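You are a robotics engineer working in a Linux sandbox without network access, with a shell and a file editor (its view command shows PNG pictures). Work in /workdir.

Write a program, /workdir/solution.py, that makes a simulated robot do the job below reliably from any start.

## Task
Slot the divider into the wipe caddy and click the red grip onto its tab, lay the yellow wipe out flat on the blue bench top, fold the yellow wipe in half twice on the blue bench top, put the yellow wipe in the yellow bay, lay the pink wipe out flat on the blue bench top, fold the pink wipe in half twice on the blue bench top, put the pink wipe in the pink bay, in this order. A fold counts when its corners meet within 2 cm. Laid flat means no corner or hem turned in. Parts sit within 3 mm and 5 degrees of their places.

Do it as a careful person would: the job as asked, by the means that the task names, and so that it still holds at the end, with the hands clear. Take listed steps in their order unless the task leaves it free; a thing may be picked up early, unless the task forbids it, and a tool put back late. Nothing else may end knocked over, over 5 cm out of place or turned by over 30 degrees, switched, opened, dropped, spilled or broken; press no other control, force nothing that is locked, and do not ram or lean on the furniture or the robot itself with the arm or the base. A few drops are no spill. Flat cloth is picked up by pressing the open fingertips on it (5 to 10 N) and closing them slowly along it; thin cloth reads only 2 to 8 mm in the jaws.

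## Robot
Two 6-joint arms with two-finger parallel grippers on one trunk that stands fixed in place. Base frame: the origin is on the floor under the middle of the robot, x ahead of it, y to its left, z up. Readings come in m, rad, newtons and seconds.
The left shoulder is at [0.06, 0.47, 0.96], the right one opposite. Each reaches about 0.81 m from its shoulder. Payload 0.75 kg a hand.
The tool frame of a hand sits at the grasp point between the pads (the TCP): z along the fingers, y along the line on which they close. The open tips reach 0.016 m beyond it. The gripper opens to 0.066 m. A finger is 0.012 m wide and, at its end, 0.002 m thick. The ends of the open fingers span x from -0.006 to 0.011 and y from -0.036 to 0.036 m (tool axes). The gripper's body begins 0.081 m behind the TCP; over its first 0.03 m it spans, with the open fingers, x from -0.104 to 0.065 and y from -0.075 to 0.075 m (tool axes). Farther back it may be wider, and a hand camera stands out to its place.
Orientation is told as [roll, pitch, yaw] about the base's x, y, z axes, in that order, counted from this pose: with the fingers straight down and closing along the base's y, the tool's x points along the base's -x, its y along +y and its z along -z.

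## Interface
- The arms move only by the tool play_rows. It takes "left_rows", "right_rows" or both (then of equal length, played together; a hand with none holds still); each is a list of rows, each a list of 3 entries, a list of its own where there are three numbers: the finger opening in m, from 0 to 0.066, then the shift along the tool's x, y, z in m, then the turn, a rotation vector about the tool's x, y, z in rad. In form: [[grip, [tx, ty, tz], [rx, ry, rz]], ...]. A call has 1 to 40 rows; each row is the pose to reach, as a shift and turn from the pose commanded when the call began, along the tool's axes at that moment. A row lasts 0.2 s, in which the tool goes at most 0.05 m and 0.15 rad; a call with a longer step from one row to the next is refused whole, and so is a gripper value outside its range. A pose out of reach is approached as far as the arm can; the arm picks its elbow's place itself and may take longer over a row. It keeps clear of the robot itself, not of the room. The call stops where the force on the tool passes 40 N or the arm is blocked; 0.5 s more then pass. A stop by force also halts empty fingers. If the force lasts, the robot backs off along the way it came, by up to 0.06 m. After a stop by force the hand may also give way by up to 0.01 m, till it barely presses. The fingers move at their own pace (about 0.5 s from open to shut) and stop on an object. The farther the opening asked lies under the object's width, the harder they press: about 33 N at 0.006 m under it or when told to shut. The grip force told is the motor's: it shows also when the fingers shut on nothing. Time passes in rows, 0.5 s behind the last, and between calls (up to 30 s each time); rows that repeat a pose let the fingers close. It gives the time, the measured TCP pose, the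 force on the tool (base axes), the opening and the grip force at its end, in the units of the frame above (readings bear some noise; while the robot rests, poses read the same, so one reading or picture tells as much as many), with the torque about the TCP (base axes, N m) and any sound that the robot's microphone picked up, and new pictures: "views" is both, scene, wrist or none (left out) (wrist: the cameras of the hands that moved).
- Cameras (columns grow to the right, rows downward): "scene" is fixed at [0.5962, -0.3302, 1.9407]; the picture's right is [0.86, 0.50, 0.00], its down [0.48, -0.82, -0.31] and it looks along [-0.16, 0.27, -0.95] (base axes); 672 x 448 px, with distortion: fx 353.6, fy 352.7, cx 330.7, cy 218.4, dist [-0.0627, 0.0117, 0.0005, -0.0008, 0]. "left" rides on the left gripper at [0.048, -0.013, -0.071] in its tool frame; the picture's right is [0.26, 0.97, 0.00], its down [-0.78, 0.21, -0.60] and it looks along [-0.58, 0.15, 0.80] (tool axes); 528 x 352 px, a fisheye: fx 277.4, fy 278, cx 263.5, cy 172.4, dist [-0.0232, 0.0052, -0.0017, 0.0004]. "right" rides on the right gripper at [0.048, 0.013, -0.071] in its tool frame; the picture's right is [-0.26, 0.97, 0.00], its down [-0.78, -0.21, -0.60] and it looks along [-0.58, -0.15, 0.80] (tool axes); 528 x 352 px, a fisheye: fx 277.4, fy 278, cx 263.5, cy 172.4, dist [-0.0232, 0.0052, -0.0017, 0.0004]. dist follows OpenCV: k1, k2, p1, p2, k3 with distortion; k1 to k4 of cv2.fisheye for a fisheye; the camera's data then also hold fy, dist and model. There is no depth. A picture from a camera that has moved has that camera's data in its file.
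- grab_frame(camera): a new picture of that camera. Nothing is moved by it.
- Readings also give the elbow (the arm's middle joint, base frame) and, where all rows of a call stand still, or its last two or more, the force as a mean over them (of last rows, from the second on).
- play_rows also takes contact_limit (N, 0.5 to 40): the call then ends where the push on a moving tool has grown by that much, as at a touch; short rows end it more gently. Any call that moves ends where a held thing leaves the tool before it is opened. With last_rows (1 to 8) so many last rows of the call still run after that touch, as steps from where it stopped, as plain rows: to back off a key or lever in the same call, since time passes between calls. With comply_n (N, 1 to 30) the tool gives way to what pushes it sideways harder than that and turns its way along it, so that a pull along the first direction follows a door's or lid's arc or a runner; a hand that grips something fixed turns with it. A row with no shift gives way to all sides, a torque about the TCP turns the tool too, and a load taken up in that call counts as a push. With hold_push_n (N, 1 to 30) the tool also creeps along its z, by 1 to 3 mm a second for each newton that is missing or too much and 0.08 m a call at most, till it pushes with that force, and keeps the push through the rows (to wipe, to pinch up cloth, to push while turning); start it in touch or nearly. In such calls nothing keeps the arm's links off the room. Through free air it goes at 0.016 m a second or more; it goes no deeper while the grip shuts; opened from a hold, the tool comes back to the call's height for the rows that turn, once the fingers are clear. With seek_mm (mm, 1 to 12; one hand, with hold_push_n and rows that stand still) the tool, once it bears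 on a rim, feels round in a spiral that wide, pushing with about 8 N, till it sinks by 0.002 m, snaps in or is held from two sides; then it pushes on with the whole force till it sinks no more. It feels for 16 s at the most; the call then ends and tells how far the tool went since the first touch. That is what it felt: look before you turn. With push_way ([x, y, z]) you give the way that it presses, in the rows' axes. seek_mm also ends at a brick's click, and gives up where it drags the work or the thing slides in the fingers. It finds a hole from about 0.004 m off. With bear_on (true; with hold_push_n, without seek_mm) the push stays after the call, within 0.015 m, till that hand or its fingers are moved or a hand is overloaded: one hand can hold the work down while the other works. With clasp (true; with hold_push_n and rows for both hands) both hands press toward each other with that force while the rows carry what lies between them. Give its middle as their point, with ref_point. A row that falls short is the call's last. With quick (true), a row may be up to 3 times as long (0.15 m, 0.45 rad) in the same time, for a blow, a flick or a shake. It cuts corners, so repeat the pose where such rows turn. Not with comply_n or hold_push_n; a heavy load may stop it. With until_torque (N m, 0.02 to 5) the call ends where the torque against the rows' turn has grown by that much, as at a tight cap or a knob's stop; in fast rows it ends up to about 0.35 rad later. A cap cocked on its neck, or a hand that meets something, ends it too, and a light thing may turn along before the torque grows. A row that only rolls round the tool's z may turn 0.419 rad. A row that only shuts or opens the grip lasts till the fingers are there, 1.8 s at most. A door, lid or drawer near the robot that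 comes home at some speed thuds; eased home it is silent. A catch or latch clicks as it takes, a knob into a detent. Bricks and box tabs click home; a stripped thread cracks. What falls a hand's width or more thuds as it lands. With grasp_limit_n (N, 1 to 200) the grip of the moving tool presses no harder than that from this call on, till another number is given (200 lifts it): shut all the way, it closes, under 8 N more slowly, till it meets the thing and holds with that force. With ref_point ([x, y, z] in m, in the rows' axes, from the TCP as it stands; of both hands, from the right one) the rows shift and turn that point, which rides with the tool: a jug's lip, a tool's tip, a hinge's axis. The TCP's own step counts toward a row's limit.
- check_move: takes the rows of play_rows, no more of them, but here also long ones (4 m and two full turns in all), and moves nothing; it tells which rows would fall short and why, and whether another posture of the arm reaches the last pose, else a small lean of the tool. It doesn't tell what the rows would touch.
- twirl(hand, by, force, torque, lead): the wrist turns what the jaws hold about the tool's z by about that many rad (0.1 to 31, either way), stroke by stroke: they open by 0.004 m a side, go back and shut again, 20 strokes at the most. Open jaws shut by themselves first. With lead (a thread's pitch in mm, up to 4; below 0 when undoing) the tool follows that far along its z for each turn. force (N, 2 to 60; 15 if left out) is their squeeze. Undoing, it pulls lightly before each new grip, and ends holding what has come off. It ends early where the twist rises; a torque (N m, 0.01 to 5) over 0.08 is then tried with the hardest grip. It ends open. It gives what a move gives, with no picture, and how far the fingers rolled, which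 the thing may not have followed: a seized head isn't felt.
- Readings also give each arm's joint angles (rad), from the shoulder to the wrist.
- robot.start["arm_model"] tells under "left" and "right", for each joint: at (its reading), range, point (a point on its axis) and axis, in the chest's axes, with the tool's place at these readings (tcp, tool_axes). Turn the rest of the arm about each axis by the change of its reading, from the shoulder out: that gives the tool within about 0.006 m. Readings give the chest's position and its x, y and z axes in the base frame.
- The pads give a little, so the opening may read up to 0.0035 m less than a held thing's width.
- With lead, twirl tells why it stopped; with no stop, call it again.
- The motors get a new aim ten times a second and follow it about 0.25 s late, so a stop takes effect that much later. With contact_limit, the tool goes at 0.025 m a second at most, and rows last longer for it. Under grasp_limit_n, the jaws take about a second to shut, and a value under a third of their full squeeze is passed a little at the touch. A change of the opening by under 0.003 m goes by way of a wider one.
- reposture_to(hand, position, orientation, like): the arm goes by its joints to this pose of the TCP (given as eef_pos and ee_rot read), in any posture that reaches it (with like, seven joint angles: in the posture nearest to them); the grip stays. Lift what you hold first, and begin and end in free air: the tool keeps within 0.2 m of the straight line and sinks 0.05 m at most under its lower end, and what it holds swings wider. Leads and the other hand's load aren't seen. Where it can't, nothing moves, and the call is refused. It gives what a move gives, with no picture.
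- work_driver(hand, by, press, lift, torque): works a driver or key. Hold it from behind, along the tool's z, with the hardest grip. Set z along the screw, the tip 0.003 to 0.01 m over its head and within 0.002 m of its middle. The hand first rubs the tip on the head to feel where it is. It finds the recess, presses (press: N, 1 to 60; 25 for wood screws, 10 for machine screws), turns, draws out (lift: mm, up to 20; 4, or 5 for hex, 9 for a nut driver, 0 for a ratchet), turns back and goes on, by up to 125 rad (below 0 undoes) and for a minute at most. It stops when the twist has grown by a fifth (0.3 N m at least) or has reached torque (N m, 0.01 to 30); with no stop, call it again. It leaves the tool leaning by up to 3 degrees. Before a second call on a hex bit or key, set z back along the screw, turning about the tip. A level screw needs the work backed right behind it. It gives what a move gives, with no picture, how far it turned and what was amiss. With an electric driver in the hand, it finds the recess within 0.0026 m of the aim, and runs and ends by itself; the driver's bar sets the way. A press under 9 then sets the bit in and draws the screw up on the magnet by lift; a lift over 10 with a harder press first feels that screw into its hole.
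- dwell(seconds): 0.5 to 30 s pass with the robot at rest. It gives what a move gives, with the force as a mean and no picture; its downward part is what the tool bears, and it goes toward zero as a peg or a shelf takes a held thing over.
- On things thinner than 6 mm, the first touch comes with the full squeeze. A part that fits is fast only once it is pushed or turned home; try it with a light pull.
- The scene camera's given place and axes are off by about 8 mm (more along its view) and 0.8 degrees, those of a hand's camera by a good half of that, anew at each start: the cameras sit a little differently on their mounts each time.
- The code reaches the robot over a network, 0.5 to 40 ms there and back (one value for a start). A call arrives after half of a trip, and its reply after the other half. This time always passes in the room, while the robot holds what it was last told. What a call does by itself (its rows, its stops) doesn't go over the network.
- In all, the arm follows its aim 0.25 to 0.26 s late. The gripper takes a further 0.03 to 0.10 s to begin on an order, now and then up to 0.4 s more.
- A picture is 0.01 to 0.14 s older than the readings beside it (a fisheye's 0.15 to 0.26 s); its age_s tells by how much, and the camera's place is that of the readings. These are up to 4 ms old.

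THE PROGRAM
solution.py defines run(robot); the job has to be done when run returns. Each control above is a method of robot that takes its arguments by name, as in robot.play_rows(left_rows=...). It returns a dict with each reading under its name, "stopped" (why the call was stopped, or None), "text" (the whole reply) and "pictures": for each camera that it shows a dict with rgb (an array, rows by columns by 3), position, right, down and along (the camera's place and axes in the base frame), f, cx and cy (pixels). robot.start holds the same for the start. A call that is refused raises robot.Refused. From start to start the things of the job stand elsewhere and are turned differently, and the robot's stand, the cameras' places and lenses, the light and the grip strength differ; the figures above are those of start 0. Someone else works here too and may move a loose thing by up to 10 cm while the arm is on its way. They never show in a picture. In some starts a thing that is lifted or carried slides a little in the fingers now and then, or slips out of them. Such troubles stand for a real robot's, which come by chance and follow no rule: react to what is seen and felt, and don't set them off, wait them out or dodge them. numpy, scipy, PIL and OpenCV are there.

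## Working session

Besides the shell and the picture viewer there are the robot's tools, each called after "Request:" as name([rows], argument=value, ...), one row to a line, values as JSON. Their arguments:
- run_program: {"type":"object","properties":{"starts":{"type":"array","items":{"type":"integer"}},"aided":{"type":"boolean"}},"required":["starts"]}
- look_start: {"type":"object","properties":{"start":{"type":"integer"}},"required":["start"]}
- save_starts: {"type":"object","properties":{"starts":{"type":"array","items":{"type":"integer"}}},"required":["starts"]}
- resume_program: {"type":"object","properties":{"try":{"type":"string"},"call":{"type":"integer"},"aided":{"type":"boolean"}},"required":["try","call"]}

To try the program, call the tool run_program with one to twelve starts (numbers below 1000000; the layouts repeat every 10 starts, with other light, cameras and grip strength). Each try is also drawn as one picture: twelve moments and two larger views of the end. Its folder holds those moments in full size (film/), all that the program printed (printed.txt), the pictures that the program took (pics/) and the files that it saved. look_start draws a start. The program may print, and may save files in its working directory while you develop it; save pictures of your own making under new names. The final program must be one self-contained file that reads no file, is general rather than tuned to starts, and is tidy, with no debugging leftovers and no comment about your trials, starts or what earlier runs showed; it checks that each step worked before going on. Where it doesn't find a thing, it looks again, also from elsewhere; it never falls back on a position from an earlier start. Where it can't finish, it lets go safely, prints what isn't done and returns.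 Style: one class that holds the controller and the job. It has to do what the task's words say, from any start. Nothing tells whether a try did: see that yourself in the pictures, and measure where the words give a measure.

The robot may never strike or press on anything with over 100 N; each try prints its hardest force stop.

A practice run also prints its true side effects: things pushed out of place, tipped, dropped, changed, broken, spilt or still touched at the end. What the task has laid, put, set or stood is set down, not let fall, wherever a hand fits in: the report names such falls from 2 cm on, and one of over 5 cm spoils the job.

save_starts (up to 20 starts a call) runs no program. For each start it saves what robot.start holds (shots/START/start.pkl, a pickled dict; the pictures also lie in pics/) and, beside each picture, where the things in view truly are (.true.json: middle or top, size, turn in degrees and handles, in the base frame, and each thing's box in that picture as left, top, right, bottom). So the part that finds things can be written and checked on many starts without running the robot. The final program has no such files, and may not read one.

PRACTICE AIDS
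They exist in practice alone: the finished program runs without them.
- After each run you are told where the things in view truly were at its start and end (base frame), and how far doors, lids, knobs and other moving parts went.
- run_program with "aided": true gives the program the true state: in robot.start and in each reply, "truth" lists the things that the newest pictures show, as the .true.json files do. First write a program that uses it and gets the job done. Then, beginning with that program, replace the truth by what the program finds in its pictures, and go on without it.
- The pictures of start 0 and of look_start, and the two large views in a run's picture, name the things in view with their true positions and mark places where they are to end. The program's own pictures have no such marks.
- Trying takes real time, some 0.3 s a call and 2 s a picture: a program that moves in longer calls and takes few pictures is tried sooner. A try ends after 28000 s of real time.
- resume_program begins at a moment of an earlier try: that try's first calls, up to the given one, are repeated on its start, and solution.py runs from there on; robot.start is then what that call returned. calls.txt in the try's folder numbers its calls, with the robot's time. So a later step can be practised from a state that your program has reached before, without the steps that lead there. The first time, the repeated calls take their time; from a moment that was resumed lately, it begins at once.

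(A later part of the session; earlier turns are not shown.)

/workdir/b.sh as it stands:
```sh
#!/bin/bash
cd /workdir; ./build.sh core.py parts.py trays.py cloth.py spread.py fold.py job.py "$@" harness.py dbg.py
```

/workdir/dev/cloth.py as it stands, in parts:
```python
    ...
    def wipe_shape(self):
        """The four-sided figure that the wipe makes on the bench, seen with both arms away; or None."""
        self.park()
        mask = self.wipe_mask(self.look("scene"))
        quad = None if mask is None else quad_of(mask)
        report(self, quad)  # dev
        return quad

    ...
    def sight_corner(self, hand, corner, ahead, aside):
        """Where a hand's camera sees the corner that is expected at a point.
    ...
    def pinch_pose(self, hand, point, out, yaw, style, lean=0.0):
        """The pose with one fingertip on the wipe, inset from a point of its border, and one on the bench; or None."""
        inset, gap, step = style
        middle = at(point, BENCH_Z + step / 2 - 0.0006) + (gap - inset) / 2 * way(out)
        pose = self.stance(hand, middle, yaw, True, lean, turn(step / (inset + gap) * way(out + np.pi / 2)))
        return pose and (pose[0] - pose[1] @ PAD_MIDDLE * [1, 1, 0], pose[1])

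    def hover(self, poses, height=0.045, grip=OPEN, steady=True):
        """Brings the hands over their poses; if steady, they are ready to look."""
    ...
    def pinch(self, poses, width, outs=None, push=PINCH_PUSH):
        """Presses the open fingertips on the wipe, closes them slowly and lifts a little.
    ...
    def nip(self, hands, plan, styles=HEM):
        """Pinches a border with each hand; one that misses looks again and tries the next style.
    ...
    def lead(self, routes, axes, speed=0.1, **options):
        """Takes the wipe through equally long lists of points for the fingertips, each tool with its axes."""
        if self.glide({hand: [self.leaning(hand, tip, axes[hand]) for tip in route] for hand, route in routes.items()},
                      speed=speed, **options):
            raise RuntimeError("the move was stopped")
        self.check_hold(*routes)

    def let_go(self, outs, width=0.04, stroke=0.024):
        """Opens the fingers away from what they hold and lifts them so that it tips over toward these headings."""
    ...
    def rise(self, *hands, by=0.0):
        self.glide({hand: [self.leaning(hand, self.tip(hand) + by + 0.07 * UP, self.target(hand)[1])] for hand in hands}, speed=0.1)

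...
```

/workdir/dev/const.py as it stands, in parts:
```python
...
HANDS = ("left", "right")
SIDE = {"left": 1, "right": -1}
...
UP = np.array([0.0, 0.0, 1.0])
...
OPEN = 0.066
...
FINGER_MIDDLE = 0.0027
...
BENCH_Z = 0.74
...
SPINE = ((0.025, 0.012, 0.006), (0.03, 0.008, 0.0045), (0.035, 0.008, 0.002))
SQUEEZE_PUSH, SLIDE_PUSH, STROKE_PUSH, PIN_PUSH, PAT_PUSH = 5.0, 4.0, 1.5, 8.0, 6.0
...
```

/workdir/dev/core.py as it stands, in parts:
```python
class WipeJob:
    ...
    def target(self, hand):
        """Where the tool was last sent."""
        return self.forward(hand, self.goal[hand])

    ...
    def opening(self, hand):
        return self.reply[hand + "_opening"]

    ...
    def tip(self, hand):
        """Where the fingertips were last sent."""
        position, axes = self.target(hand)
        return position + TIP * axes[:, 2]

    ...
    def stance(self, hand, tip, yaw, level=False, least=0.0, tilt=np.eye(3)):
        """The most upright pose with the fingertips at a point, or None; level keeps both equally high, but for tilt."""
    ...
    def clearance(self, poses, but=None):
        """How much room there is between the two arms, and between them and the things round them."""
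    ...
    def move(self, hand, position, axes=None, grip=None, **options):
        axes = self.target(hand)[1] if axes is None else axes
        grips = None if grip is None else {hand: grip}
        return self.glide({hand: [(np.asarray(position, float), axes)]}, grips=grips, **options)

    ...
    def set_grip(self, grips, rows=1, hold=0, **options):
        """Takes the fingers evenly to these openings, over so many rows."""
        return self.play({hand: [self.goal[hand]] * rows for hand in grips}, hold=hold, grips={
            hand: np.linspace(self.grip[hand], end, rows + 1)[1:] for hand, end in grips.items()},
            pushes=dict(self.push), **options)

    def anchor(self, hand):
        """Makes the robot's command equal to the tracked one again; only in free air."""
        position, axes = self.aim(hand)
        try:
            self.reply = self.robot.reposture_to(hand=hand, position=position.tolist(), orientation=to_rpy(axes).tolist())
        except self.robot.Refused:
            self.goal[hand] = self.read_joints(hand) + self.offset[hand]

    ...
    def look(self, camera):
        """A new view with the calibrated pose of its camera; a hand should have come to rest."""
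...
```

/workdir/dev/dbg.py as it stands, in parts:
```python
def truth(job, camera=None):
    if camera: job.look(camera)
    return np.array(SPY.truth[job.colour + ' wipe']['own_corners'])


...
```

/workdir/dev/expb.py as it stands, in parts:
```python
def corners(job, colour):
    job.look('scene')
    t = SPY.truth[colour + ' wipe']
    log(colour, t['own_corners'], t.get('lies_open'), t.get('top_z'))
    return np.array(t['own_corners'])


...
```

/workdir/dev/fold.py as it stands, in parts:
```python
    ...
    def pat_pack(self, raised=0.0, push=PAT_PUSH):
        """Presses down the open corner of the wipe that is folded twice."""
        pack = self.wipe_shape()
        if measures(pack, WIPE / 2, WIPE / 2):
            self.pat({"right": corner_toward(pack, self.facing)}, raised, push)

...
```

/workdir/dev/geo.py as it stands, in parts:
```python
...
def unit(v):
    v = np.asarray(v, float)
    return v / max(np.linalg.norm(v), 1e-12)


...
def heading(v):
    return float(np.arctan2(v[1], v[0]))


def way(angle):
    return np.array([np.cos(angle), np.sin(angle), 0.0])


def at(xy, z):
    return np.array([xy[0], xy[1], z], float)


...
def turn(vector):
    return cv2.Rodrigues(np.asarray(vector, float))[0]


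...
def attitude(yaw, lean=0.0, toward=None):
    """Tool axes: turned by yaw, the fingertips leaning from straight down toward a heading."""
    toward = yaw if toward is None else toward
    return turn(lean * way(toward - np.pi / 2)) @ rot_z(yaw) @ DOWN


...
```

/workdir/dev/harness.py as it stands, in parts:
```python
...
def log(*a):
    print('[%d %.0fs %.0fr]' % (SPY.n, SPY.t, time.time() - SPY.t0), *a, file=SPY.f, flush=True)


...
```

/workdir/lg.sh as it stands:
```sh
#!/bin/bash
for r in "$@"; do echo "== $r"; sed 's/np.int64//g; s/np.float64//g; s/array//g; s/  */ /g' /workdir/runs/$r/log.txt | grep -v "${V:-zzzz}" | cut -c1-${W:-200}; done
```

```bash
cd /workdir; for r in 071 072 073 074 075 076 077 078 080 081 082; do V='CHECKPOINT\|resumed\|TEXT\|corner\|down\|QUAD\|room\|134 249\|123 225' W=170 ./lg.sh $(ls runs | grep ^$r) | head -9; done; sed -n 321,364p dev/expt.py | cut -c1-200; sed -n 409,434p dev/expt.py | cut -c1-200
```

```text
== 071_start1
[141 261s 15r] open 37.8 tip [-9.3 0.9 3. ] low,top [[8, 27, 1], [7, 27, 5]]
[143 262s 18r] open 33.7 tip [-7.5 0.6 2.6] low,top [[7, 27, 1], [6, 27, 5]]
[145 263s 22r] open 29.9 tip [-5.6 0.3 2.3] low,top [[8, 28, 1], [7, 28, 6]]
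[147 264s 25r] open 25.4 tip [-3.7 0.1 2.2] low,top [[10, 28, 1], [9, 28, 6]]
[149 265s 28r] open 19.1 tip [-11.6 -3.3 2. ] low,top [[14, 25, 1], [14, 24, 8]]
[151 266s 32r] open 14.6 tip [-19.1 -4.3 2. ] low,top [[4, 24, 1], [10, 12, 26]]
[153 268s 37r] open 9.8 tip [-22.8 -4.5 3. ] low,top [[7, 25, 1], [8, 14, 27]]
[155 269s 40r] open 4.8 tip [-24.7 -4.7 2.9] low,top [[8, 24, 1], [6, 13, 28]]
== 072_start1
[141 261s 11r] open 37.7 tip [-9.7 0. 1.8] low,top [[7, 28, 1], [7, 27, 6]]
[143 262s 15r] open 34.6 tip [-8.8 -0.3 1.9] low,top [[9, 27, 1], [8, 27, 5]]
[145 263s 18r] open 28.3 tip [-12.5 -1.6 1.9] low,top [[12, 27, 1], [11, 27, 6]]
[147 264s 22r] open 23.2 tip [-15. -2.4 2.1] low,top [[13, 27, 1], [14, 24, 10]]
[149 265s 26r] open 17.3 tip [-19.2 -3.7 2.1] low,top [[11, 24, 1], [14, 22, 14]]
[151 267s 31r] open 13.3 tip [-21.9 -4.4 2.2] low,top [[9, 25, 1], [10, 18, 24]]
[153 268s 35r] open 9.4 tip [-24.4 -4.5 2.3] low,top [[-2, 24, 1], [7, 14, 28]]
[154 269s 39r] STOP stopped in row 2 (right hand): the held thing left the tool; the commanded pose is now the measured one
== 073_start1
[141 262s 11r] open 39.6 tip [-12.6 -0.2 2. ] low,top [[9, 1, 1], [8, 1, 5]]
[143 262s 14r] open 34.2 tip [-15. -1.1 2. ] low,top [[12, 0, 1], [11, 1, 6]]
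[145 263s 17r] open 29.8 tip [-17.9 -1.1 2. ] low,top [[13, 0, 1], [13, 1, 6]]
[147 265s 21r] open 24.1 tip [-20.7 -1.4 2.5] low,top [[10, 0, 1], [10, 1, 6]]
[149 266s 25r] open 19.3 tip [-24.1 -1.6 2.3] low,top [[0, 0, 1], [8, -2, 6]]
[151 268s 29r] open 14.9 tip [-26.1 -1.9 2.6] low,top [[2, 0, 1], [6, -1, 5]]
[153 269s 32r] open 9.7 tip [-28.2 -2.1 2.7] low,top [[4, 0, 1], [3, -2, 4]]
[155 270s 37r] open 4.8 tip [-30.1 -1.9 2.7] low,top [[1, 0, 1], [1, -2, 4]]
== 074_start1
[139 259s 8r] open 46.0 tip [ 1.6 -0.6 0.5] low..top [[12, -2, 0], [11, -2, 4]]
[140 260s 12r] STOP stopped in row 5 (right hand): the held thing left the tool; the commanded pose is now the measured one
[141 260s 13r] open 23.2 tip [ 2. -1.5 0.5] low..top [[8, -1, 5], [9, -1, 7]]
[143 263s 19r] open 1.9 tip [ 2.3 -1. 0.5] low..top [[0, -1, 10], [0, -1, 11]]
[145 265s 24r] open 1.8 tip [-18.8 -1.6 55.2] low..top [[0, -1, 10], [1, 0, 12]]
[147 266s 28r] open 1.8 tip [-32.5 -11.7 135.7] low..top [[0, -1, 10], [0, -1, 11]]
== 075_start1
[143 267s 33r] pinched [0.0022, 0.0024]
[145 267s 34r] held [[[270, -119, -8], [-1, -123, 14], [-9, -130, 2], [274, -116, -14]], [[265, 2, -8], [-6, -2, 14], [-14, -9, 2], [269, 5, -14]]]
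[147 269s 43r] Traceback (most recent call last):
 File "solution.py", line 2106, in run
 exec(open('/workdir/cmd.txt').read(), {**globals(), 'job': job, 'start': start})
 ~~~~^^^^^^^^^^^^^^^^^^^^^^^^^^^^^^^^^^^^^^^^^^^^^^^^^^^^^^^^^^^^^^^^^^^^^^^^^^^^
 File "<string>", line 1, in <module>
 File "solution.py", line 1947, in fold3
== 076_start1
[143 268s 40r] pinched [0.0037]
[147 274s 54r] pinched [0.0018]
[149 274s 56r] held [[264, 4, -6], [-8, -9, 10], [-9, -7, 6], [268, 7, -11]]
[169 295s 110r] STATE yellow [[527, -82, 2], [577, -99, 4], [569, -90, 5], [528, -79, 1]] open 0.3 top 19 sides [3, 53, 12, 43] xy 53 3d 53
== 077_start1
[143 264s 30r] pinched [0.0025]
[147 269s 55r] pinched [0.0042]
[149 269s 58r] held [[268, 1, -5], [-9, -8, -2], [-12, -9, 3], [271, 3, -11]]
[169 292s 153r] STATE yellow [[501, -58, 7], [478, -46, 34], [475, -55, 41], [503, -56, 2]] open 0.24 top 41 sides [6, 37, 12, 48] xy 28 3d 48
== 078_start1
[141 268s 40r] pinched [0.003]
[143 269s 44r] curling [[267, 0, -10], [-7, -6, -1], [-10, -7, 3], [272, 3, -16]]
[149 279s 57r] curled [[279, 12, 8], [-5, -1, 9], [-3, -2, 7], [284, 15, 2]]
[154 284s 80r] pinched [0.0023, 0.0092]
[156 284s 82r] held [[235, -1, -6], [-8, -14, 8], [-7, -10, 7], [239, 1, -12]]
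[173 302s 132r] STATE yellow [[546, -65, 3], [566, -71, 10], [459, -10, 10], [548, -63, 1]] open 0.27 top 28 sides [3, 22, 123, 104] xy 123 3d 123
== 080_start1
[140 268s 32r] pinched [0.002]
[142 270s 37r] curling open 0.002 [[-8, -5, -1], [-4, -1, 12]]
[146 278s 50r] curled open 0.05 [[4, 3, 1], [-4, 9, 10]]
[150 284s 67r] pinched [0.0022]
[151 284s 67r] held open 0.0022 [[-12, 0, -10], [-4, -1, 9]]
[153 286s 73r] lifted open 0.0022 [[-8, -4, -7], [-4, -1, 8]]
== 081_start1
[143 268s 47r] pinched [0.0034]
[147 274s 70r] pinched [0.0019]
[149 274s 73r] held [[263, 3, -6], [-8, -8, 13], [-12, -9, 4], [268, 5, -11]]
[170 297s 144r] STATE yellow [[526, -73, 4], [528, -78, 9], [518, -68, 15], [528, -70, 2]] open 0.26 top 20 sides [4, 7, 15, 17] xy 14 3d 17
== 082_start1
[170 297s 75r] STATE yellow [[526, -73, 6], [525, -68, 11], [515, -59, 14], [529, -70, 2]] open 0.26 top 28 sides [6, 7, 14, 21] xy 18 3d 21
def curl(self, corner, out, lift=0.02, inward=0.012, hand='right'):
    pose = corner_pose(self, hand, corner, out)
    self.pinch({hand: pose}, 0.046, push=5.0)
    self.move(hand, pose[0] + lift * UP - inward * way(out), speed=0.06, hold=1)
    log('curling', rel(self, hand, truth(self, hand)))
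    self.set_grip({hand: 0.03}, rows=2, hold=1)
    self.move(hand, pose[0] + 0.05 * UP, speed=0.08)


def fold5(self, quad, lift=0.02, inward=0.0, aside=0.01, style=(0.03, 0.014, 0.004), lean=0.3, stop=False):
    across = unit(quad.corners[3] - quad.corners[0])
    ahead = np.cross(across, UP)
    out = heading(-ahead - across); back = heading(-ahead)
    self.hover({'right': corner_pose(self, 'right', quad.corners[0], out)}, 0.035)
    corner = self.sight_corner('right', quad.corners[0], -ahead, -across)
    curl(self, corner, out, lift, inward)
    asides = {'left': 0.02, 'right': aside}
    def pose_at(hand, corner):
        return self.pinch_pose(hand, corner - SIDE[hand] * asides[hand] * across, back, back - SIDE[hand] * np.pi / 2, style, lean)
    poses = {'left': pose_at('left', quad.corners[3]), 'right': pose_at('right', corner)}
    log('room', self.clearance(poses))
    self.hover(poses, 0.04)
    C = truth(self, 'right'); log('curled', (1000 * (C - corner)).round().astype(int).tolist())
    poses['left'] = pose_at('left', self.sight_corner('left', quad.corners[3], -ahead, across))
    self.pinch(poses, style[0] + style[1], dict.fromkeys(HANDS, back))
    for h in HANDS: self.look(h)
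    log('held', rel(self, 'right', truth(self)))
    axes = {hand: poses[hand][1] for hand in HANDS}
    tips = {hand: self.tip(hand) for hand in HANDS}
    tops = {hand: at(tips[hand], BENCH_Z + 0.125) for hand in HANDS}
    self.lead({hand: [tops[hand]] for hand in HANDS}, axes, hold=2)
    for h in HANDS: self.look(h)
    log('top', rel(self, 'right', truth(self)), 'room', self.clearance({h: self.target(h) for h in HANDS}))
    if stop: return
    for marks in (((0.135, 0.10), (0.085, 0.072)), ((0.044, 0.045), (0.008, 0.024))):
        C = truth(self); far = C[np.argsort(C[:, 2])[:2]].mean(0) + 0.002 * (ahead - across)
        goals = {'right': far, 'left': far + 0.145 * across}
        self.lead({hand: [at(goals[hand], BENCH_Z + z) - SIDE[hand] * asides[hand] * across - d * ahead for d, z in marks] for hand in HANDS}, axes, speed=0.08, hold=2)
        for h in HANDS: self.look(h)
        log('at', rel(self, 'right', truth(self)), 'room', self.clearance({h: self.target(h) for h in HANDS}))
    self.let_go(dict.fromkeys(HANDS, heading(ahead)), 0.03, 0.015)
    for hand in HANDS: self.anchor(hand); self.look(hand)
    return self.wipe_shape()

def curl_catch(self, quad, lift, inward, skew, style, push=3.0, aside=0.008, lean=0.0):
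    across = unit(quad.corners[3] - quad.corners[0])
    ahead = np.cross(across, UP)
    out = heading(-ahead - across); back = heading(-ahead)
    C = truth(self); near = np.argsort(C[:, 0])[:2]; near = near[np.argsort(C[near, 2])]
    corner = at(C[near].mean(0), BENCH_Z) + 0.003 * way(out)
    pose = corner_pose(self, 'right', corner, out)
    self.hover({'right': pose}, 0.03)
    self.pinch({'right': pose}, 0.046, push=5.0)
    self.move('right', pose[0] + lift * UP - inward * way(out), speed=0.06, hold=1)
    def tell(name, origin=None):
        C = truth(self, 'right'); log(name, 'open', self.opening('right'), (1000 * (C[near] - (self.tip('right') if origin is None else origin))).round().astype(int).tolist())
    tell('curling')
    self.set_grip({'right': 0.03}, rows=2, hold=1)
    self.shift('right', 0.03 * UP, speed=0.08)
    o = back + skew
    pose = self.pinch_pose('right', corner + aside * across, o, o + np.pi / 2, style, lean)
    self.move('right', pose[0] + 0.04 * UP, pose[1], grip=0.05, hold=2)
    tell('curled', corner)
    now = at(truth(self)[near].mean(0), BENCH_Z) + 0.003 * way(out)
    pose = self.pinch_pose('right', now + aside * across, o, o + np.pi / 2, style, lean)
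    self.pinch({'right': pose}, style[0] + style[1], {'right': o}, push=push)
    tell('held')
    self.shift('right', 0.06 * UP + 0.03 * ahead, speed=0.08, hold=2)
    tell('lifted')
```

```bash
cd /workdir; sed -n 252,319p dev/expt.py | cut -c1-190; for r in 077 079 083; do grep -n "exec\|^    q = \|fold[0-9B](" runs/${r}_start1/solution.py | tail -2 | cut -c1-150; done; V='CHECKPOINT\|resumed\|TEXT\|corner\|down\|QUAD\|room\|134 249\|123 225' W=200 ./lg.sh 077_start1 076_start1 | head -30
```

```text
def fold3(self, quad, lean=0.45, end=(0.35, 0.2), short=0.012, zend=0.012, opening=0.025, marks=None):
    near = {"right": 0, "left": 3}
    across = unit(quad.corners[3] - quad.corners[0])
    ahead = np.cross(across, UP)
    outs = {hand: heading(-ahead + SIDE[hand] * across) for hand in HANDS}
    poses = {hand: corner_pose(self, hand, quad.corners[near[hand]], outs[hand], lean) for hand in HANDS}
    log('room', self.clearance(poses))
    self.hover(poses, 0.035)
    poses = {hand: corner_pose(self, hand, self.sight_corner(hand, quad.corners[near[hand]], -ahead, SIDE[hand] * across), outs[hand], lean) for hand in HANDS}
    self.pinch(poses, 0.046, push=5.0)
    for h in HANDS: self.look(h)
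    log('held', [rel(self, h, truth(self)) for h in HANDS])
    def axes(share):
        side, fore = np.interp(share, [0, 1], [0.707 * lean, end[0]]), np.interp(share, [0, 1], [-0.707 * lean, end[1]])
        return {hand: turn(np.cross(UP, SIDE[hand] * side * across + fore * ahead)) @ attitude(heading(ahead) + SIDE[hand] * (2 * share - 1) * np.pi / 4) for hand in HANDS}
    tips = {hand: self.tip(hand) for hand in HANDS}
    tops = {hand: at(tips[hand], BENCH_Z + 0.125) - (tips[hand][0] - NEAREST) * ahead for hand in HANDS}
    self.lead({hand: [tops[hand]] for hand in HANDS}, axes(0.3), hold=2)
    log('room', self.clearance({h: self.target(h) for h in HANDS}))
    goals = {hand: tops[hand] + 0.205 * ahead + SIDE[hand] * 0.01 * across for hand in HANDS}
    for share, marks in marks or ((0.8, ((0.135, 0.095), (0.085, 0.063))), (1.0, ((0.044, 0.035), (short * 0.707, zend)))):
        goals = {hand: self.sight_corner(hand, goals[hand], ahead, SIDE[hand] * across) for hand in HANDS}
        self.lead({hand: [at(goals[hand], BENCH_Z + z) - SIDE[hand] * 0.707 * short * across - d * ahead for d, z in marks] for hand in HANDS}, axes(share), speed=0.08, hold=2)
        log('room', self.clearance({h: self.target(h) for h in HANDS}))
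    for h in HANDS: self.look(h)
    log('laid', [rel(self, h, truth(self)) for h in HANDS], [(1000 * (self.pose(h)[0] - self.target(h)[0])).round() for h in HANDS])
    self.set_grip(dict.fromkeys(HANDS, opening), rows=3, hold=1)
    self.glide({h: [(self.target(h)[0] + 0.06 * UP, self.target(h)[1])] for h in HANDS}, speed=0.08)
    for hand in HANDS: self.anchor(hand); self.look(hand)
    return self.wipe_shape()


def fold4(self, quad, lean=0.0, short=0.012, zend=0.014, opening=0.025, spin=1.0):
    across = unit(quad.corners[3] - quad.corners[0])
    ahead = np.cross(across, UP)
    out = heading(-ahead - across); back = heading(-ahead)
    def pose_at(hand, corner):
        if hand == 'right': return corner_pose(self, hand, corner, out, lean)
        return self.pinch_pose(hand, corner - 0.02 * across, back, back - np.pi / 2, (0.025, 0.013, 0.004), 0.45)
    near = {"right": 0, "left": 3}
    poses = {hand: pose_at(hand, quad.corners[near[hand]]) for hand in HANDS}
    log('room', self.clearance(poses))
    self.hover(poses, 0.035)
    poses = {hand: pose_at(hand, self.sight_corner(hand, quad.corners[near[hand]], -ahead, SIDE[hand] * across)) for hand in HANDS}
    self.pinch({'right': poses['right']}, 0.046, push=5.0)
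    self.pinch({'left': poses['left']}, 0.038, {'left': back})
    for h in HANDS: self.look(h)
    log('held', rel(self, 'right', truth(self)))
    def axes(share):
        return {'left': poses['left'][1], 'right': attitude(heading(ahead) + np.pi / 4 - spin * share * np.pi / 2, lean * (1 - share))}
    tips = {hand: self.tip(hand) for hand in HANDS}
    tops = {hand: at(tips[hand], BENCH_Z + 0.125) - (tips[hand][0] - NEAREST) * ahead for hand in HANDS}
    self.lead({hand: [tops[hand]] for hand in HANDS}, axes(0.5), hold=2)
    for h in HANDS: self.look(h)
    log('top', rel(self, 'right', truth(self)), 'room', self.clearance({h: self.target(h) for h in HANDS}))
    inset = {'left': 0.02, 'right': 0.707 * short}
    for share, marks in ((0.9, ((0.135, 0.095), (0.085, 0.063))), (1.0, ((0.044, 0.035), (short * 0.707, zend)))):
        C = truth(self); far = C[np.argsort(C[:, 2])[:2]].mean(0) + 0.002 * (ahead - across)
        goals = {'right': far, 'left': far + 0.145 * across}
        self.lead({hand: [at(goals[hand], BENCH_Z + z) - SIDE[hand] * inset[hand] * across - d * ahead for d, z in marks] for hand in HANDS}, axes(share), speed=0.08, hold=2)
        for h in HANDS: self.look(h)
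        log('at', rel(self, 'right', truth(self)), 'room', self.clearance({h: self.target(h) for h in HANDS}))
    self.let_go({'left': heading(ahead)})
    self.set_grip({'right': opening}, rows=3, hold=2); self.look('right')
    self.shift('right', 0.06 * UP, speed=0.08)
    for hand in HANDS: self.anchor(hand); self.look(hand)
    return self.wipe_shape()

1958:def fold4(self, quad, lean=0.0, short=0.012, zend=0.014, opening=0.025, spin=1.0):
2143:        exec(open('/workdir/cmd.txt').read(), {**globals(), 'job': job, 'start': start})
2040:def foldB(self, quad, lean=0.0, out_run=((0.285, 0.315), (0.295, 0.285), (0.385, 0.25), (0.50, 0.15)), back_run=(((0.11, 0.105), (0.07, 0.068)), 
2231:        exec(open('/workdir/cmd.txt').read(), {**globals(), 'job': job, 'start': start})
2110:def fold6(self, quad, run=((0.0, 0.125), (0.07, 0.10), (0.115, 0.06), (0.14, 0.022)), lean=0.0, left=0.0, opening=0.03):
2304:        exec(open('/workdir/cmd.txt').read(), {**globals(), 'job': job, 'start': start})
== 077_start1
[143 264s 30r] pinched [0.0025]
[147 269s 55r] pinched [0.0042]
[149 269s 58r] held [[268, 1, -5], [-9, -8, -2], [-12, -9, 3], [271, 3, -11]]
[169 292s 153r] STATE yellow [[501, -58, 7], [478, -46, 34], [475, -55, 41], [503, -56, 2]] open 0.24 top 41 sides [6, 37, 12, 48] xy 28 3d 48
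== 076_start1
[143 268s 40r] pinched [0.0037]
[147 274s 54r] pinched [0.0018]
[149 274s 56r] held [[264, 4, -6], [-8, -9, 10], [-9, -7, 6], [268, 7, -11]]
[169 295s 110r] STATE yellow [[527, -82, 2], [577, -99, 4], [569, -90, 5], [528, -79, 1]] open 0.3 top 19 sides [3, 53, 12, 43] xy 53 3d 53
```

```bash
cd /workdir; ls -ld --time-style=full-iso runs/0{66,82,83,88,89}_* runs/09[0-9]_* runs/10[0-4]_* | awk '{print $7, $9}' | cut -c1-8,19- | tr '\n' ' '; echo; for r in 089 093 097 100 102; do head -3 runs/${r}_start2/log.txt | cut -c1-220; done; grep -n "STATE" runs/088_start2/log.txt | cut -c1-200
```

```text
03:57:16 runs/066_start1 04:51:57 runs/082_start1 04:56:40 runs/083_start1 08:10:49 runs/088_start2 08:15:45 runs/089_start2 08:18:19 runs/090_start2 08:22:38 runs/091_start2 08:32:39 runs/092_start2 08:37:40 runs/093_start2 08:43:13 runs/094_start2 08:52:30 runs/095_start2 08:58:56 runs/096_start2 09:08:50 runs/097_start2 09:13:59 runs/098_start2 09:16:37 runs/099_start2 09:20:42 runs/100_start2 09:24:01 runs/101_start2 09:52:05 runs/102_start2 10:57:54 runs/103_start0 11:01:44 runs/103_start5 11:02:26 runs/103_start7 11:01:43 runs/103_start9 12:29:20 runs/104_start3 12:18:34 runs/104_start4 12:08:50 runs/104_start5 12:21:26 runs/104_start7 
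[0 417s 0r] resumed ['/workdir/runs/088_start2/ck_232.pkl'] (np.float64(0.00019999999999997797), '/workdir/runs/088_start2/ck_232.pkl')
[234 419s 13r] corner left -8 7 truth (0, [12, -144, 3])
[237 423s 30r] at 0.0021 [[120, -25, -72], [-7, 3, 33], [-18, 4, 12], [117, -27, -74]]
[0 478s 0r] resumed ['/workdir/runs/025_start7/ck_186.pkl'] (np.float64(0.4885), '/workdir/runs/084_start1/ck_238.pkl')
[187 478s 1r] STATE yellow [[594, -52, 2], [592, -40, 10], [588, -46, 13], [591, -54, 1]] open 0.27 top 14 sides [4, 15, 8, 15] xy 14 3d 17
[187 478s 1r] QUAD None
[0 436s 0r] resumed ['/workdir/runs/086_start2/ck_245.pkl'] (np.float64(0.00010000000000010001), '/workdir/runs/086_start2/ck_245.pkl')
[248 448s 18r] STATE yellow [[536, -26, 8], [519, -30, 25], [503, -28, 34], [542, -21, 1]] open 0.27 top 34 sides [10, 24, 18, 52] xy 40 3d 52
[248 448s 18r] QUAD ([[390, -40], [548, -26], [530, 116], [386, 111]], 'sides', [158, 143, 144, 151], 'gaps', [8, 8, 2, 3], 'bends', [1, 1, 1, 1])
[0 424s 0r] resumed ['/workdir/runs/086_start2/ck_213.pkl', '235'] (np.float64(0.11780000000000002), '/workdir/runs/088_start2/ck_232.pkl')
[239 427s 13r] at [[74, -15, -59], [-11, 0, 0], [-15, 3, -1], [79, -9, -67]]
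[241 429s 20r] at [[54, -20, -59], [-13, 0, -1], [-17, 4, -2], [59, -14, -67]]
[0 417s 0r] resumed ['/workdir/runs/088_start2/ck_232.pkl'] (np.float64(0.00019999999999997797), '/workdir/runs/088_start2/ck_232.pkl')
[234 419s 13r] corner left -7 7 truth (0, [11, -144, 3])
[239 426s 57r] at 0.0021 [[45, -31, -19], [-11, 5, 30], [-16, 16, 10], [42, -33, -21]]
2:[216 388s 1r] STATE yellow [[601, -23, 3], [318, -41, 2], [313, -40, 1], [600, -22, 1]] open 0.5 top 12 sides [2, 284, 5, 288] xy 289 3d 289
17:[247 435s 154r] STATE yellow [[541, -46, 2], [539, -36, 14], [532, -37, 23], [538, -48, 1]] open 0.27 top 23 sides [4, 16, 11, 25] xy 13 3d 25
27:[266 469s 215r] STATE yellow [[547, -44, 2], [545, -33, 14], [539, -34, 22], [544, -46, 1]] open 0.27 top 22 sides [4, 16, 10, 25] xy 13 3d 25
```

```bash
cd /workdir; cat > dev/expw.py <<'EOF'


def foldx(self, quad, kind='twist', spin=1.0, style=(0.055, -0.005, 0.0), aside=0.02, depth=0.014, lean0=0.0, lean1=0.0, midlean=0.25,
          marks=((0.135, 0.10), (0.085, 0.068), (0.046, 0.04), (0.016, 0.02)), extra=(0.0, 0.0), lstyle=SPINE[0], hold=False, push=7.0):
    across = unit(quad.corners[3] - quad.corners[0]); ahead = np.cross(across, UP)
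    back, out = heading(-ahead), heading(-ahead - across)
    C = truth(self); near = np.argsort(C @ ahead)[:2]; near = near[np.argsort(C[near, 2])]; far = np.argsort(C @ ahead)[2:]
    def say(name):
        C = truth(self, 'right'); log(name, 'open', self.opening('right'), self.opening('left'), 'low,top', (1000 * (C[near] - self.tip('right'))).round().astype(int).tolist(),
            'far', (1000 * (C[far] - self.tip('right'))).round().astype(int).tolist(), 'room %.3f' % self.clearance({h: self.target(h) for h in HANDS}))
    def beside(hand, corner, style, aside, lean):
        return self.pinch_pose(hand, corner - SIDE[hand] * aside * across, back, back - SIDE[hand] * np.pi / 2, style, lean)
    def sq(corner):
        pose = self.stance("right", at(corner, BENCH_Z) - depth * way(out), out + np.pi, True, lean0)
        return pose[0] - np.interp(lean0, [0, 0.15], [FINGER_MIDDLE, 0.005]) * pose[1][:, 0], pose[1]
    rp = (lambda c: beside('right', c, style, aside, 0.3)) if kind == 'ridge' else sq
    self.hover({'right': rp(quad.corners[0]), 'left': beside('left', quad.corners[3], lstyle, 0.02, 0.45)}, 0.035)
    corner = self.sight_corner('right', quad.corners[0], -ahead, -across)
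    poses = {'right': rp(corner), 'left': beside('left', self.sight_corner('left', quad.corners[3], -ahead, across), lstyle, 0.02, 0.45)}
    if kind == 'ridge':
        self.pinch({'right': poses['right']}, style[0] + style[1], {'right': back}, push=push)
    else:
        self.pinch({'right': poses['right']}, 0.046, push=SQUEEZE_PUSH)
    self.pinch({'left': poses['left']}, lstyle[0] + lstyle[1], {'left': back})
    say('held')
    def axes(share):
        if kind == 'ridge': return {h: poses[h][1] for h in HANDS}
        yaw = out + np.pi + spin * share * np.pi / 2
        tilt = turn(midlean * np.sin(np.pi * min(share, 0.8)) * np.cross(UP, -across) * 1.0) if spin > 0 else np.eye(3)
        return {'left': poses['left'][1], 'right': tilt @ attitude(yaw, lean0 + share * (lean1 - lean0), yaw)}
    tips = {hand: self.tip(hand) for hand in HANDS}
    x0 = min(t @ ahead for t in tips.values())
    self.lead({hand: [at(tips[hand] + (x0 - tips[hand] @ ahead) * ahead, BENCH_Z + 0.125)] for hand in HANDS}, axes(0.4), speed=0.08, hold=2)
    say('top')
    if hold: return
    inset = {'left': 0.145 - 0.02, 'right': aside if kind == 'ridge' else 0.707 * depth}
    for (short, z), share in zip(marks, (0.7, 0.95, 1.0, 1.0)):
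        C = truth(self); goal = C[far].mean(0) + 0.002 * (ahead - across)
        self.lead({hand: [at(goal, BENCH_Z + z) + inset[hand] * across - (short + e) * ahead] for hand, e in zip(HANDS, extra)}, axes(share), speed=0.08, hold=2)
        say('at %.3f' % short)
    self.look('left')
    if kind == 'ridge':
        self.let_go(dict.fromkeys(HANDS, heading(ahead)))
    else:
        self.set_grip({'right': 0.03}, rows=3, hold=2); say('opened')
        self.rise('right')
        self.let_go({'left': heading(ahead)})
    self.anchor('right'); say('free')
    self.facing = heading(ahead) - np.pi / 4
    self.pat_pack()
    self.move('right', *self.stance('right', at(truth(self).mean(0) - 0.03 * ahead, BENCH_Z + 0.07), 0.6), grip=OPEN, hold=2); self.look('right')
    return self.wipe_shape()
EOF
python3 - <<'EOF'
import re
print(open('/workdir/dev/geo.py').read()[:3800].split('def attitude')[1][:500])
EOF
cat > cmd.txt <<'EOF'
job.layings = job.smoothings = job.misses = 0
q = job.wipe_shape()
foldx(job, q, 'twist')
EOF
./b.sh expw.py; grep -c "066_start1/ck_133" cks.txt; cat resume.txt; ls runs/066_start1/ck*; head -2 runs/081_start1/log.txt | cut -c1-200
```

```text
(yaw, lean=0.0, toward=None):
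    """Tool axes: turned by yaw, the fingertips leaning from straight down toward a heading."""
    toward = yaw if toward is None else toward
    return turn(lean * way(toward - np.pi / 2)) @ rot_z(yaw) @ DOWN


def from_rpy(angles):
    return Rotation.from_euler("xyz", angles).as_matrix() @ DOWN


def to_rpy(axes):
    return Rotation.from_matrix(axes @ DOWN).as_euler("xyz")


def camera_of(picture):
    """A picture's place and axes (columns: right, down, along)
1
/workdir/runs/086_start2/ck_213.pkl 235
runs/066_start1/ck_133.pkl
[0 249s 0r] resumed ['/workdir/runs/066_start1/ck_133.pkl'] (np.float64(9.999999999998899e-05), '/workdir/runs/066_start1/ck_133.pkl')
[134 249s 1r] STATE yellow [[589, -53, 9], [301, -68, 5], [300, -68, 1], [593, -50, 4]] open 0.51 top 11 sides [7, 288, 4, 294] xy 294 3d 294
```

Request:
resume_program(try="066_start1", call=133, aided=true)

```text
start 1: the program ran to its end; ended at 272 s after 16 calls; force stops 0; side effects: wp pink tub was pushed out of place; wp yellow is still touched; picture: runs/105_start1/film.png
truly, at the start (base frame, m): divider middle [0.543, -0.45, 0.779], turned 6.0 degrees; red grip middle [0.417, -0.503, 0.751], turned -1.0 degrees; yellow wipe middle [0.339, 0.402, 0.763], its own corners [[0.313, 0.513, 0.745], [0.333, 0.418, 0.745], [0.443, 0.306, 0.77], [0.256, 0.418, 0.745]], 28% lying open; blue bench top top [0.51, 0.05, 0.74], turned -90.0 degrees; yellow bay top [0.355, -0.25, 0.744], turned -90.0 degrees; pink wipe middle [0.567, 0.41, 0.758], its own corners [[0.59, 0.487, 0.741], [0.525, 0.414, 0.741], [0.534, 0.272, 0.744], [0.682, 0.458, 0.741]], 32% lying open; pink bay top [0.555, -0.25, 0.744], turned -90.0 degrees; wipe caddy middle [0.455, -0.25, 0.76], turned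 -90.0 degrees; white wash tray middle [0.343, 0.409, 0.752], turned -81.0 degrees; black wash tray middle [0.498, 0.059, 0.752], turned -142.0 degrees
truly, at the end (base frame, m): divider middle [0.543, -0.45, 0.779], turned 6.0 degrees; red grip middle [0.417, -0.503, 0.751], turned -1.0 degrees; yellow wipe middle [0.38, -0.011, 0.776], its own corners [[0.511, -0.066, 0.749], [0.311, -0.067, 0.875], [0.308, -0.07, 0.867], [0.515, -0.063, 0.744]], 36% lying open; blue bench top top [0.51, 0.05, 0.74], turned -90.0 degrees; yellow bay top [0.355, -0.25, 0.744], turned -90.0 degrees; pink wipe middle [0.567, 0.41, 0.758], its own corners [[0.59, 0.487, 0.741], [0.525, 0.414, 0.741], [0.534, 0.272, 0.744], [0.682, 0.458, 0.741]], 32% lying open; pink bay top [0.555, -0.25, 0.744], turned -90.0 degrees; wipe caddy middle [0.455, -0.25, 0.76], turned -90.0 degrees; white wash tray middle [0.343, 0.409, 0.752], turned -81.0 degrees; black wash tray middle [0.709, 0.058, 0.752], turned -90.0 degrees
```

```bash
cd /workdir; V='CHECKPOINT\|resumed\|TEXT\|corner' W=210 ./lg.sh $(ls runs | tail -1)
```

```text
== 105_start1
[134 249s 1r] STATE yellow [[589, -53, 9], [301, -68, 5], [300, -68, 1], [593, -50, 4]] open 0.51 top 11 sides [7, 288, 4, 294] xy 294 3d 294
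[134 249s 1r] QUAD ([[302, -71], [597, -59], [584, 86], [297, 74]], 'sides', [295, 145, 287, 145], 'gaps', [3, 8, 2, 2], 'bends', [2, 1, 2, 1])
[140 259s 19r] down {'right': ([-0.3, -2.1, 0.4], (0.0))}
[143 264s 37r] pinched [0.0025]
[144 265s 42r] down {'left': ([2.4, -3.3, 3.3], (0.48))}
[147 269s 60r] pinched [0.0]
[148 269s 61r] held open 0.0025 0.0 low,top [[-13, -9, 3], [-9, -7, 11]] far [[265, -3, -5], [269, 0, -11]] room 0.019
[149 272s 73r] Traceback (most recent call last):
 File "solution.py", line 2233, in run
 exec(open('/workdir/cmd.txt').read(), {**globals(), 'job': job, 'start': start})
 ~~~~^^^^^^^^^^^^^^^^^^^^^^^^^^^^^^^^^^^^^^^^^^^^^^^^^^^^^^^^^^^^^^^^^^^^^^^^^^^^
 File "<string>", line 3, in <module>
 File "solution.py", line 2063, in foldx
 self.lead({hand: [at(tips[hand] + (x0 - tips[hand] @ ahead) * ahead, BENCH_Z + 0.125)] for hand in HANDS}, axes(0.4), speed=0.08, hold=2)
 ~~~~~~~~~^^^^^^^^^^^^^^^^^^^^^^^^^^^^^^^^^^^^^^^^^^^^^^^^^^^^^^^^^^^^^^^^^^^^^^^^^^^^^^^^^^^^^^^^^^^^^^^^^^^^^^^^^^^^^^^^^^^^^^^^^^^^^^^^
 File "solution.py", line 1465, in lead
 self.check_hold(*routes)
 ~~~~~~~~~~~~~~~^^^^^^^^^
 File "solution.py", line 1450, in check_hold
 raise RuntimeError("the wipe is not in the fingers")
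RuntimeError: the wipe is not in the fingers
```

```bash
cd /workdir; python3 - <<'EOF'
p='dev/expw.py'; s=open(p).read()
s=s.replace("""    self.pinch({'left': poses['left']}, lstyle[0] + lstyle[1], {'left': back})
""","""    first = [poses['left']]
    def plan(_, st):
        return {'left': first.pop() if first else beside('left', self.sight_corner('left', quad.corners[3], -ahead, across), st, 0.02, 0.45)}, {'left': back}
    poses['left'] = self.nip(['left'], plan, (lstyle, SPINE[1], SPINE[2]))[0]['left']
""").replace("lstyle=SPINE[0]","lstyle=(0.03, 0.008, 0.0045)")
open(p,'w').write(s)
EOF
./b.sh expw.py
```

```text
(no output)
```

Request:
resume_program(try="066_start1", call=133, aided=true)

```text
start 1: the program ran to its end; ended at 320 s after 49 calls; force stops 0; side effects: wp pink tub was pushed out of place; picture: runs/106_start1/film.png
truly, at the start (base frame, m): divider middle [0.543, -0.45, 0.779], turned 6.0 degrees; red grip middle [0.417, -0.503, 0.751], turned -1.0 degrees; yellow wipe middle [0.339, 0.402, 0.763], its own corners [[0.313, 0.513, 0.745], [0.333, 0.418, 0.745], [0.443, 0.306, 0.77], [0.256, 0.418, 0.745]], 28% lying open; blue bench top top [0.51, 0.05, 0.74], turned -90.0 degrees; yellow bay top [0.355, -0.25, 0.744], turned -90.0 degrees; pink wipe middle [0.567, 0.41, 0.758], its own corners [[0.59, 0.487, 0.741], [0.525, 0.414, 0.741], [0.534, 0.272, 0.744], [0.682, 0.458, 0.741]], 32% lying open; pink bay top [0.555, -0.25, 0.744], turned -90.0 degrees; wipe caddy middle [0.455, -0.25, 0.76], turned -90.0 degrees; white wash tray middle [0.343, 0.409, 0.752], turned -81.0 degrees; black wash tray middle [0.498, 0.059, 0.752], turned -142.0 degrees
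truly, at the end (base frame, m): divider middle [0.543, -0.45, 0.779], turned 6.0 degrees; red grip middle [0.417, -0.503, 0.751], turned -1.0 degrees; yellow wipe middle [0.459, -0.001, 0.746], its own corners [[0.535, -0.066, 0.748], [0.548, -0.024, 0.741], [0.535, -0.038, 0.753], [0.538, -0.062, 0.743]], 26% lying open; blue bench top top [0.51, 0.05, 0.74], turned -90.0 degrees; yellow bay top [0.355, -0.25, 0.744], turned -90.0 degrees; pink wipe middle [0.567, 0.41, 0.758], its own corners [[0.59, 0.487, 0.741], [0.525, 0.414, 0.741], [0.534, 0.272, 0.744], [0.682, 0.458, 0.741]], 32% lying open; pink bay top [0.555, -0.25, 0.744], turned -90.0 degrees; white wash tray middle [0.343, 0.409, 0.752], turned -81.0 degrees; divider rest middle [0.543, -0.45, 0.752], turned 6.0 degrees
```

```bash
cd /workdir; cat > cmd.txt <<'EOF'
job.layings = job.smoothings = job.misses = 0
q = job.wipe_shape()
foldx(job, q, 'ridge', marks=((0.135, 0.10), (0.085, 0.068), (0.05, 0.04), (0.03, 0.02)), extra=(0.0, 0.02))
EOF
```

```text
(no output)
```

Request:
resume_program(try="066_start1", call=133, aided=true)

```text
start 1: the program ran to its end; ended at 310 s after 47 calls; force stops 1, the hardest at 40 N; side effects: wp pink tub was pushed out of place; picture: runs/107_start1/film.png
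truly, at the start (base frame, m): divider middle [0.543, -0.45, 0.779], turned 6.0 degrees; red grip middle [0.417, -0.503, 0.751], turned -1.0 degrees; yellow wipe middle [0.339, 0.402, 0.763], its own corners [[0.313, 0.513, 0.745], [0.333, 0.418, 0.745], [0.443, 0.306, 0.77], [0.256, 0.418, 0.745]], 28% lying open; blue bench top top [0.51, 0.05, 0.74], turned -90.0 degrees; yellow bay top [0.355, -0.25, 0.744], turned -90.0 degrees; pink wipe middle [0.567, 0.41, 0.758], its own corners [[0.59, 0.487, 0.741], [0.525, 0.414, 0.741], [0.534, 0.272, 0.744], [0.682, 0.458, 0.741]], 32% lying open; pink bay top [0.555, -0.25, 0.744], turned -90.0 degrees; wipe caddy middle [0.455, -0.25, 0.76], turned -90.0 degrees; white wash tray middle [0.343, 0.409, 0.752], turned -81.0 degrees; black wash tray middle [0.498, 0.059, 0.752], turned -142.0 degrees
truly, at the end (base frame, m): divider middle [0.543, -0.45, 0.779], turned 6.0 degrees; red grip middle [0.417, -0.503, 0.751], turned -1.0 degrees; yellow wipe middle [0.466, -0.027, 0.744], its own corners [[0.548, -0.087, 0.746], [0.546, -0.087, 0.748], [0.511, -0.094, 0.77], [0.551, -0.083, 0.742]], 27% lying open; blue bench top top [0.51, 0.05, 0.74], turned -90.0 degrees; yellow bay top [0.355, -0.25, 0.744], turned -90.0 degrees; pink wipe middle [0.567, 0.41, 0.758], its own corners [[0.59, 0.487, 0.741], [0.525, 0.414, 0.741], [0.534, 0.272, 0.744], [0.682, 0.458, 0.741]], 32% lying open; pink bay top [0.555, -0.25, 0.744], turned -90.0 degrees; white wash tray middle [0.343, 0.409, 0.752], turned -81.0 degrees; divider rest middle [0.543, -0.45, 0.752], turned 6.0 degrees
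```

```bash
cd /workdir; V='CHECKPOINT\|resumed\|TEXT\|corner\|134 249\|^ ' W=210 ./lg.sh $(ls runs | tail -2)
```

```text
== 106_start1
[140 259s 21r] down {'right': ([-0.6, -2.0, 0.6], (0.0))}
[143 268s 55r] pinched [0.0028]
[144 270s 63r] down {'left': ([0.7, -3.1, 3.1], (0.46))}
[147 274s 83r] pinched [0.0]
[150 277s 102r] down {'left': ([0.8, 0.2, 1.9], (0.46))}
[153 282s 128r] pinched [0.0017]
[154 282s 130r] held open 0.0028 0.0017 low,top [[-7, -5, 6], [-6, -5, 10]] far [[264, 4, -6], [269, 6, -11]] room 0.010
[156 284s 145r] top open 0.0026 0.0017 low,top [[-3, -8, 5], [-2, -6, 9]] far [[203, -12, -116], [207, -9, -121]] room 0.006
[158 286s 158r] at 0.135 open 0.0025 0.0017 low,top [[0, -6, 8], [0, -3, 12]] far [[131, -4, -91], [135, -2, -96]] room 0.008
[160 288s 170r] at 0.085 open 0.0025 0.0017 low,top [[2, -3, 8], [-1, 1, 12]] far [[82, -6, -59], [86, -4, -64]] room 0.022
[162 289s 182r] at 0.046 open 0.0025 0.0017 low,top [[1, -2, 8], [-2, 2, 12]] far [[45, -8, -31], [49, -5, -37]] room 0.028
[164 291s 193r] at 0.016 open 0.0025 0.0017 low,top [[0, -1, 8], [-3, 2, 12]] far [[21, -7, -11], [24, -5, -17]] room 0.028
[167 293s 207r] opened open 0.0301 0.0017 low,top [[8, 8, -1], [-1, 12, 17]] far [[20, -7, -10], [24, -5, -16]] room 0.028
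[172 299s 230r] free open 0.0301 0.0434 low,top [[22, 19, -76], [36, 32, -88]] far [[20, -8, -81], [24, -5, -87]] room 0.038
[174 304s 240r] STATE yellow [[528, -67, 9], [544, -27, 2], [530, -40, 14], [532, -64, 3]] open 0.25 top 32 sides [8, 44, 23, 26] xy 43 3d 44
[174 304s 240r] QUAD ([[402, -85], [544, -67], [511, 80], [371, 63]], 'sides', [143, 150, 141, 151], 'gaps', [4, 12, 6, 5], 'bends', [1, 7, 2, 1])
[177 312s 257r] patted {'right': [-4.5, 3.5, -1.4]}
[182 320s 277r] STATE yellow [[535, -66, 8], [548, -24, 1], [535, -38, 13], [538, -62, 3]] open 0.26 top 31 sides [7, 45, 23, 26] xy 44 3d 45
[182 320s 277r] QUAD ([[407, -87], [548, -65], [510, 83], [371, 58]], 'sides', [143, 152, 141, 150], 'gaps', [3, 13, 7, 5], 'bends', [1, 7, 2, 1])
== 107_start1
[140 259s 25r] down {'right': ([2.5, 2.2, 4.3], (0.3))}
[143 263s 50r] pinched [0.0034]
[144 264s 58r] down {'left': ([-1.0, 0.2, 1.4], (0.46))}
[146 267s 72r] STOP stopped in row 5 (left hand): the force on the tool passed its limit at 40 N (the readings are from after the stop); the commanded pose is now the measured one
[148 269s 84r] pinched [0.0]
[151 273s 97r] down {'left': ([3.2, -3.1, 6.5], (0.46))}
[154 277s 116r] pinched [0.0018]
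[155 277s 117r] held open 0.0032 0.0018 low,top [[-6, -18, -8], [-10, -14, -1]] far [[222, -12, -5], [228, -8, -10]] room 0.022
[157 279s 136r] top open 0.0031 0.0018 low,top [[-23, -32, -14], [-12, -18, -12]] far [[188, -42, -116], [194, -38, -121]] room 0.016
[159 281s 147r] at 0.135 open 0.0031 0.0018 low,top [[-30, -21, -7], [-17, -10, -8]] far [[154, -14, -91], [159, -11, -96]] room 0.033
[161 283s 162r] at 0.085 open 0.0031 0.0018 low,top [[-30, -22, -9], [-18, -11, -9]] far [[101, -16, -59], [106, -13, -64]] room 0.033
[163 284s 176r] at 0.050 open 0.0031 0.0018 low,top [[-31, -21, -10], [-18, -10, -11]] far [[67, -17, -31], [71, -14, -36]] room 0.033
[165 286s 187r] at 0.030 open 0.0031 0.0018 low,top [[-26, -24, -2], [-16, -13, -10]] far [[54, -18, -11], [58, -14, -17]] room 0.026
[170 290s 217r] free open 0.043 0.0425 low,top [[-21, -25, -80], [14, -17, -101]] far [[16, -17, -102], [20, -13, -107]] room 0.033
[172 295s 229r] STATE yellow [[543, -87, 8], [541, -87, 9], [506, -95, 30], [547, -83, 3]] open 0.27 top 30 sides [8, 2, 42, 51] xy 43 3d 51
[172 295s 229r] QUAD ([[395, -108], [550, -89], [532, 54], [384, 41]], 'sides', [156, 144, 149, 149], 'gaps', [7, 7, 2, 5], 'bends', [1, 1, 1, 1])
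[175 303s 243r] patted {'right': [-4.0, 3.6, -0.2]}
[180 310s 258r] STATE yellow [[548, -87, 6], [546, -87, 8], [511, -94, 30], [551, -83, 2]] open 0.27 top 30 sides [6, 3, 42, 50] xy 41 3d 50
[180 310s 258r] QUAD ([[400, -109], [554, -89], [533, 54], [385, 38]], 'sides', [156, 145, 149, 148], 'gaps', [6, 6, 1, 6], 'bends', [1, 1, 1, 1])
```

```bash
cd /workdir; cat dev/multi.py | head -20; ls runs/106_start1/pics runs/107_start1/pics | tr '\n' ' '
```

```text
import sys; sys.path.insert(0,'/workdir/dev')
from show import *
# multi.py cols scale cam first[-last] runs... ; rows = runs
cols,scale,cam=int(sys.argv[1]),float(sys.argv[2]),sys.argv[3]
a,b=(sys.argv[4].split('-')+['99999'])[:2]
ims=[]
for run in sys.argv[5:]:
    for f in sorted(glob.glob('/workdir/runs/%s/dbg/*.pkl'%run),key=lambda f:int(f.split('/')[-1].split('_')[0])):
        n,c=f.split('/')[-1][:-4].split('_',1)
        if c not in cam.split(',') or not int(a)<=int(n)<=int(b): continue
        v=D(f); im=bgr(v).copy()
        if os.environ.get('T'):
            for col in os.environ['T'].split(','):
                t=v.d['truth'].get(col+' wipe')
                for k,p in enumerate(t['own_corners']): cv2.circle(im,tuple(np.int32(project(v,np.array(p))).tolist()),6,[(0,0,255),(0,255,0),(255,0,0),(255,255,255)][k],1)
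        if os.environ.get('C'):
            x0,x1,y0,y1=map(int,os.environ['C'].split(',')); im=im[y0:y1,x0:x1].copy()
        if os.environ.get('F'): im=im[::-1,::-1].copy()
        text(im,run.split('start')[1]+':'+n); ims.append(im)
mont(ims,cols,'/workdir/v/m.png',scale)
runs/106_start1/pics: 163_scene.json 163_scene.png 164_scene.json 164_scene.png 168_right.json 168_right.png 169_left.json 169_left.png 180_left.json 180_left.png 186_right.json 186_right.png 188_right.json 188_right.png 190_right.json 190_right.png 192_right.json 192_right.png 194_right.json 194_right.png 196_right.json 196_right.png 197_left.json 197_left.png 199_right.json 199_right.png 205_right.json 205_right.png 207_scene.json 207_scene.png 213_right.json 213_right.png 215_scene.json 215_scene.png  runs/107_start1/pics: 163_scene.json 163_scene.png 164_scene.json 164_scene.png 168_right.json 168_right.png 169_left.json 169_left.png 181_left.json 181_left.png 186_right.json 186_right.png 189_right.json 189_right.png 191_right.json 191_right.png 193_right.json 193_right.png 195_right.json 195_right.png 197_right.json 197_right.png 198_left.json 198_left.png 202_right.json 202_right.png 205_scene.json 205_scene.png 211_right.json 211_right.png 213_scene.json 213_scene.png 
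```

```bash
cd /workdir; F=1 T=yellow python3 dev/multi.py 4 0.75 right 154 106_start1 107_start1
```

```text
(no output)
```

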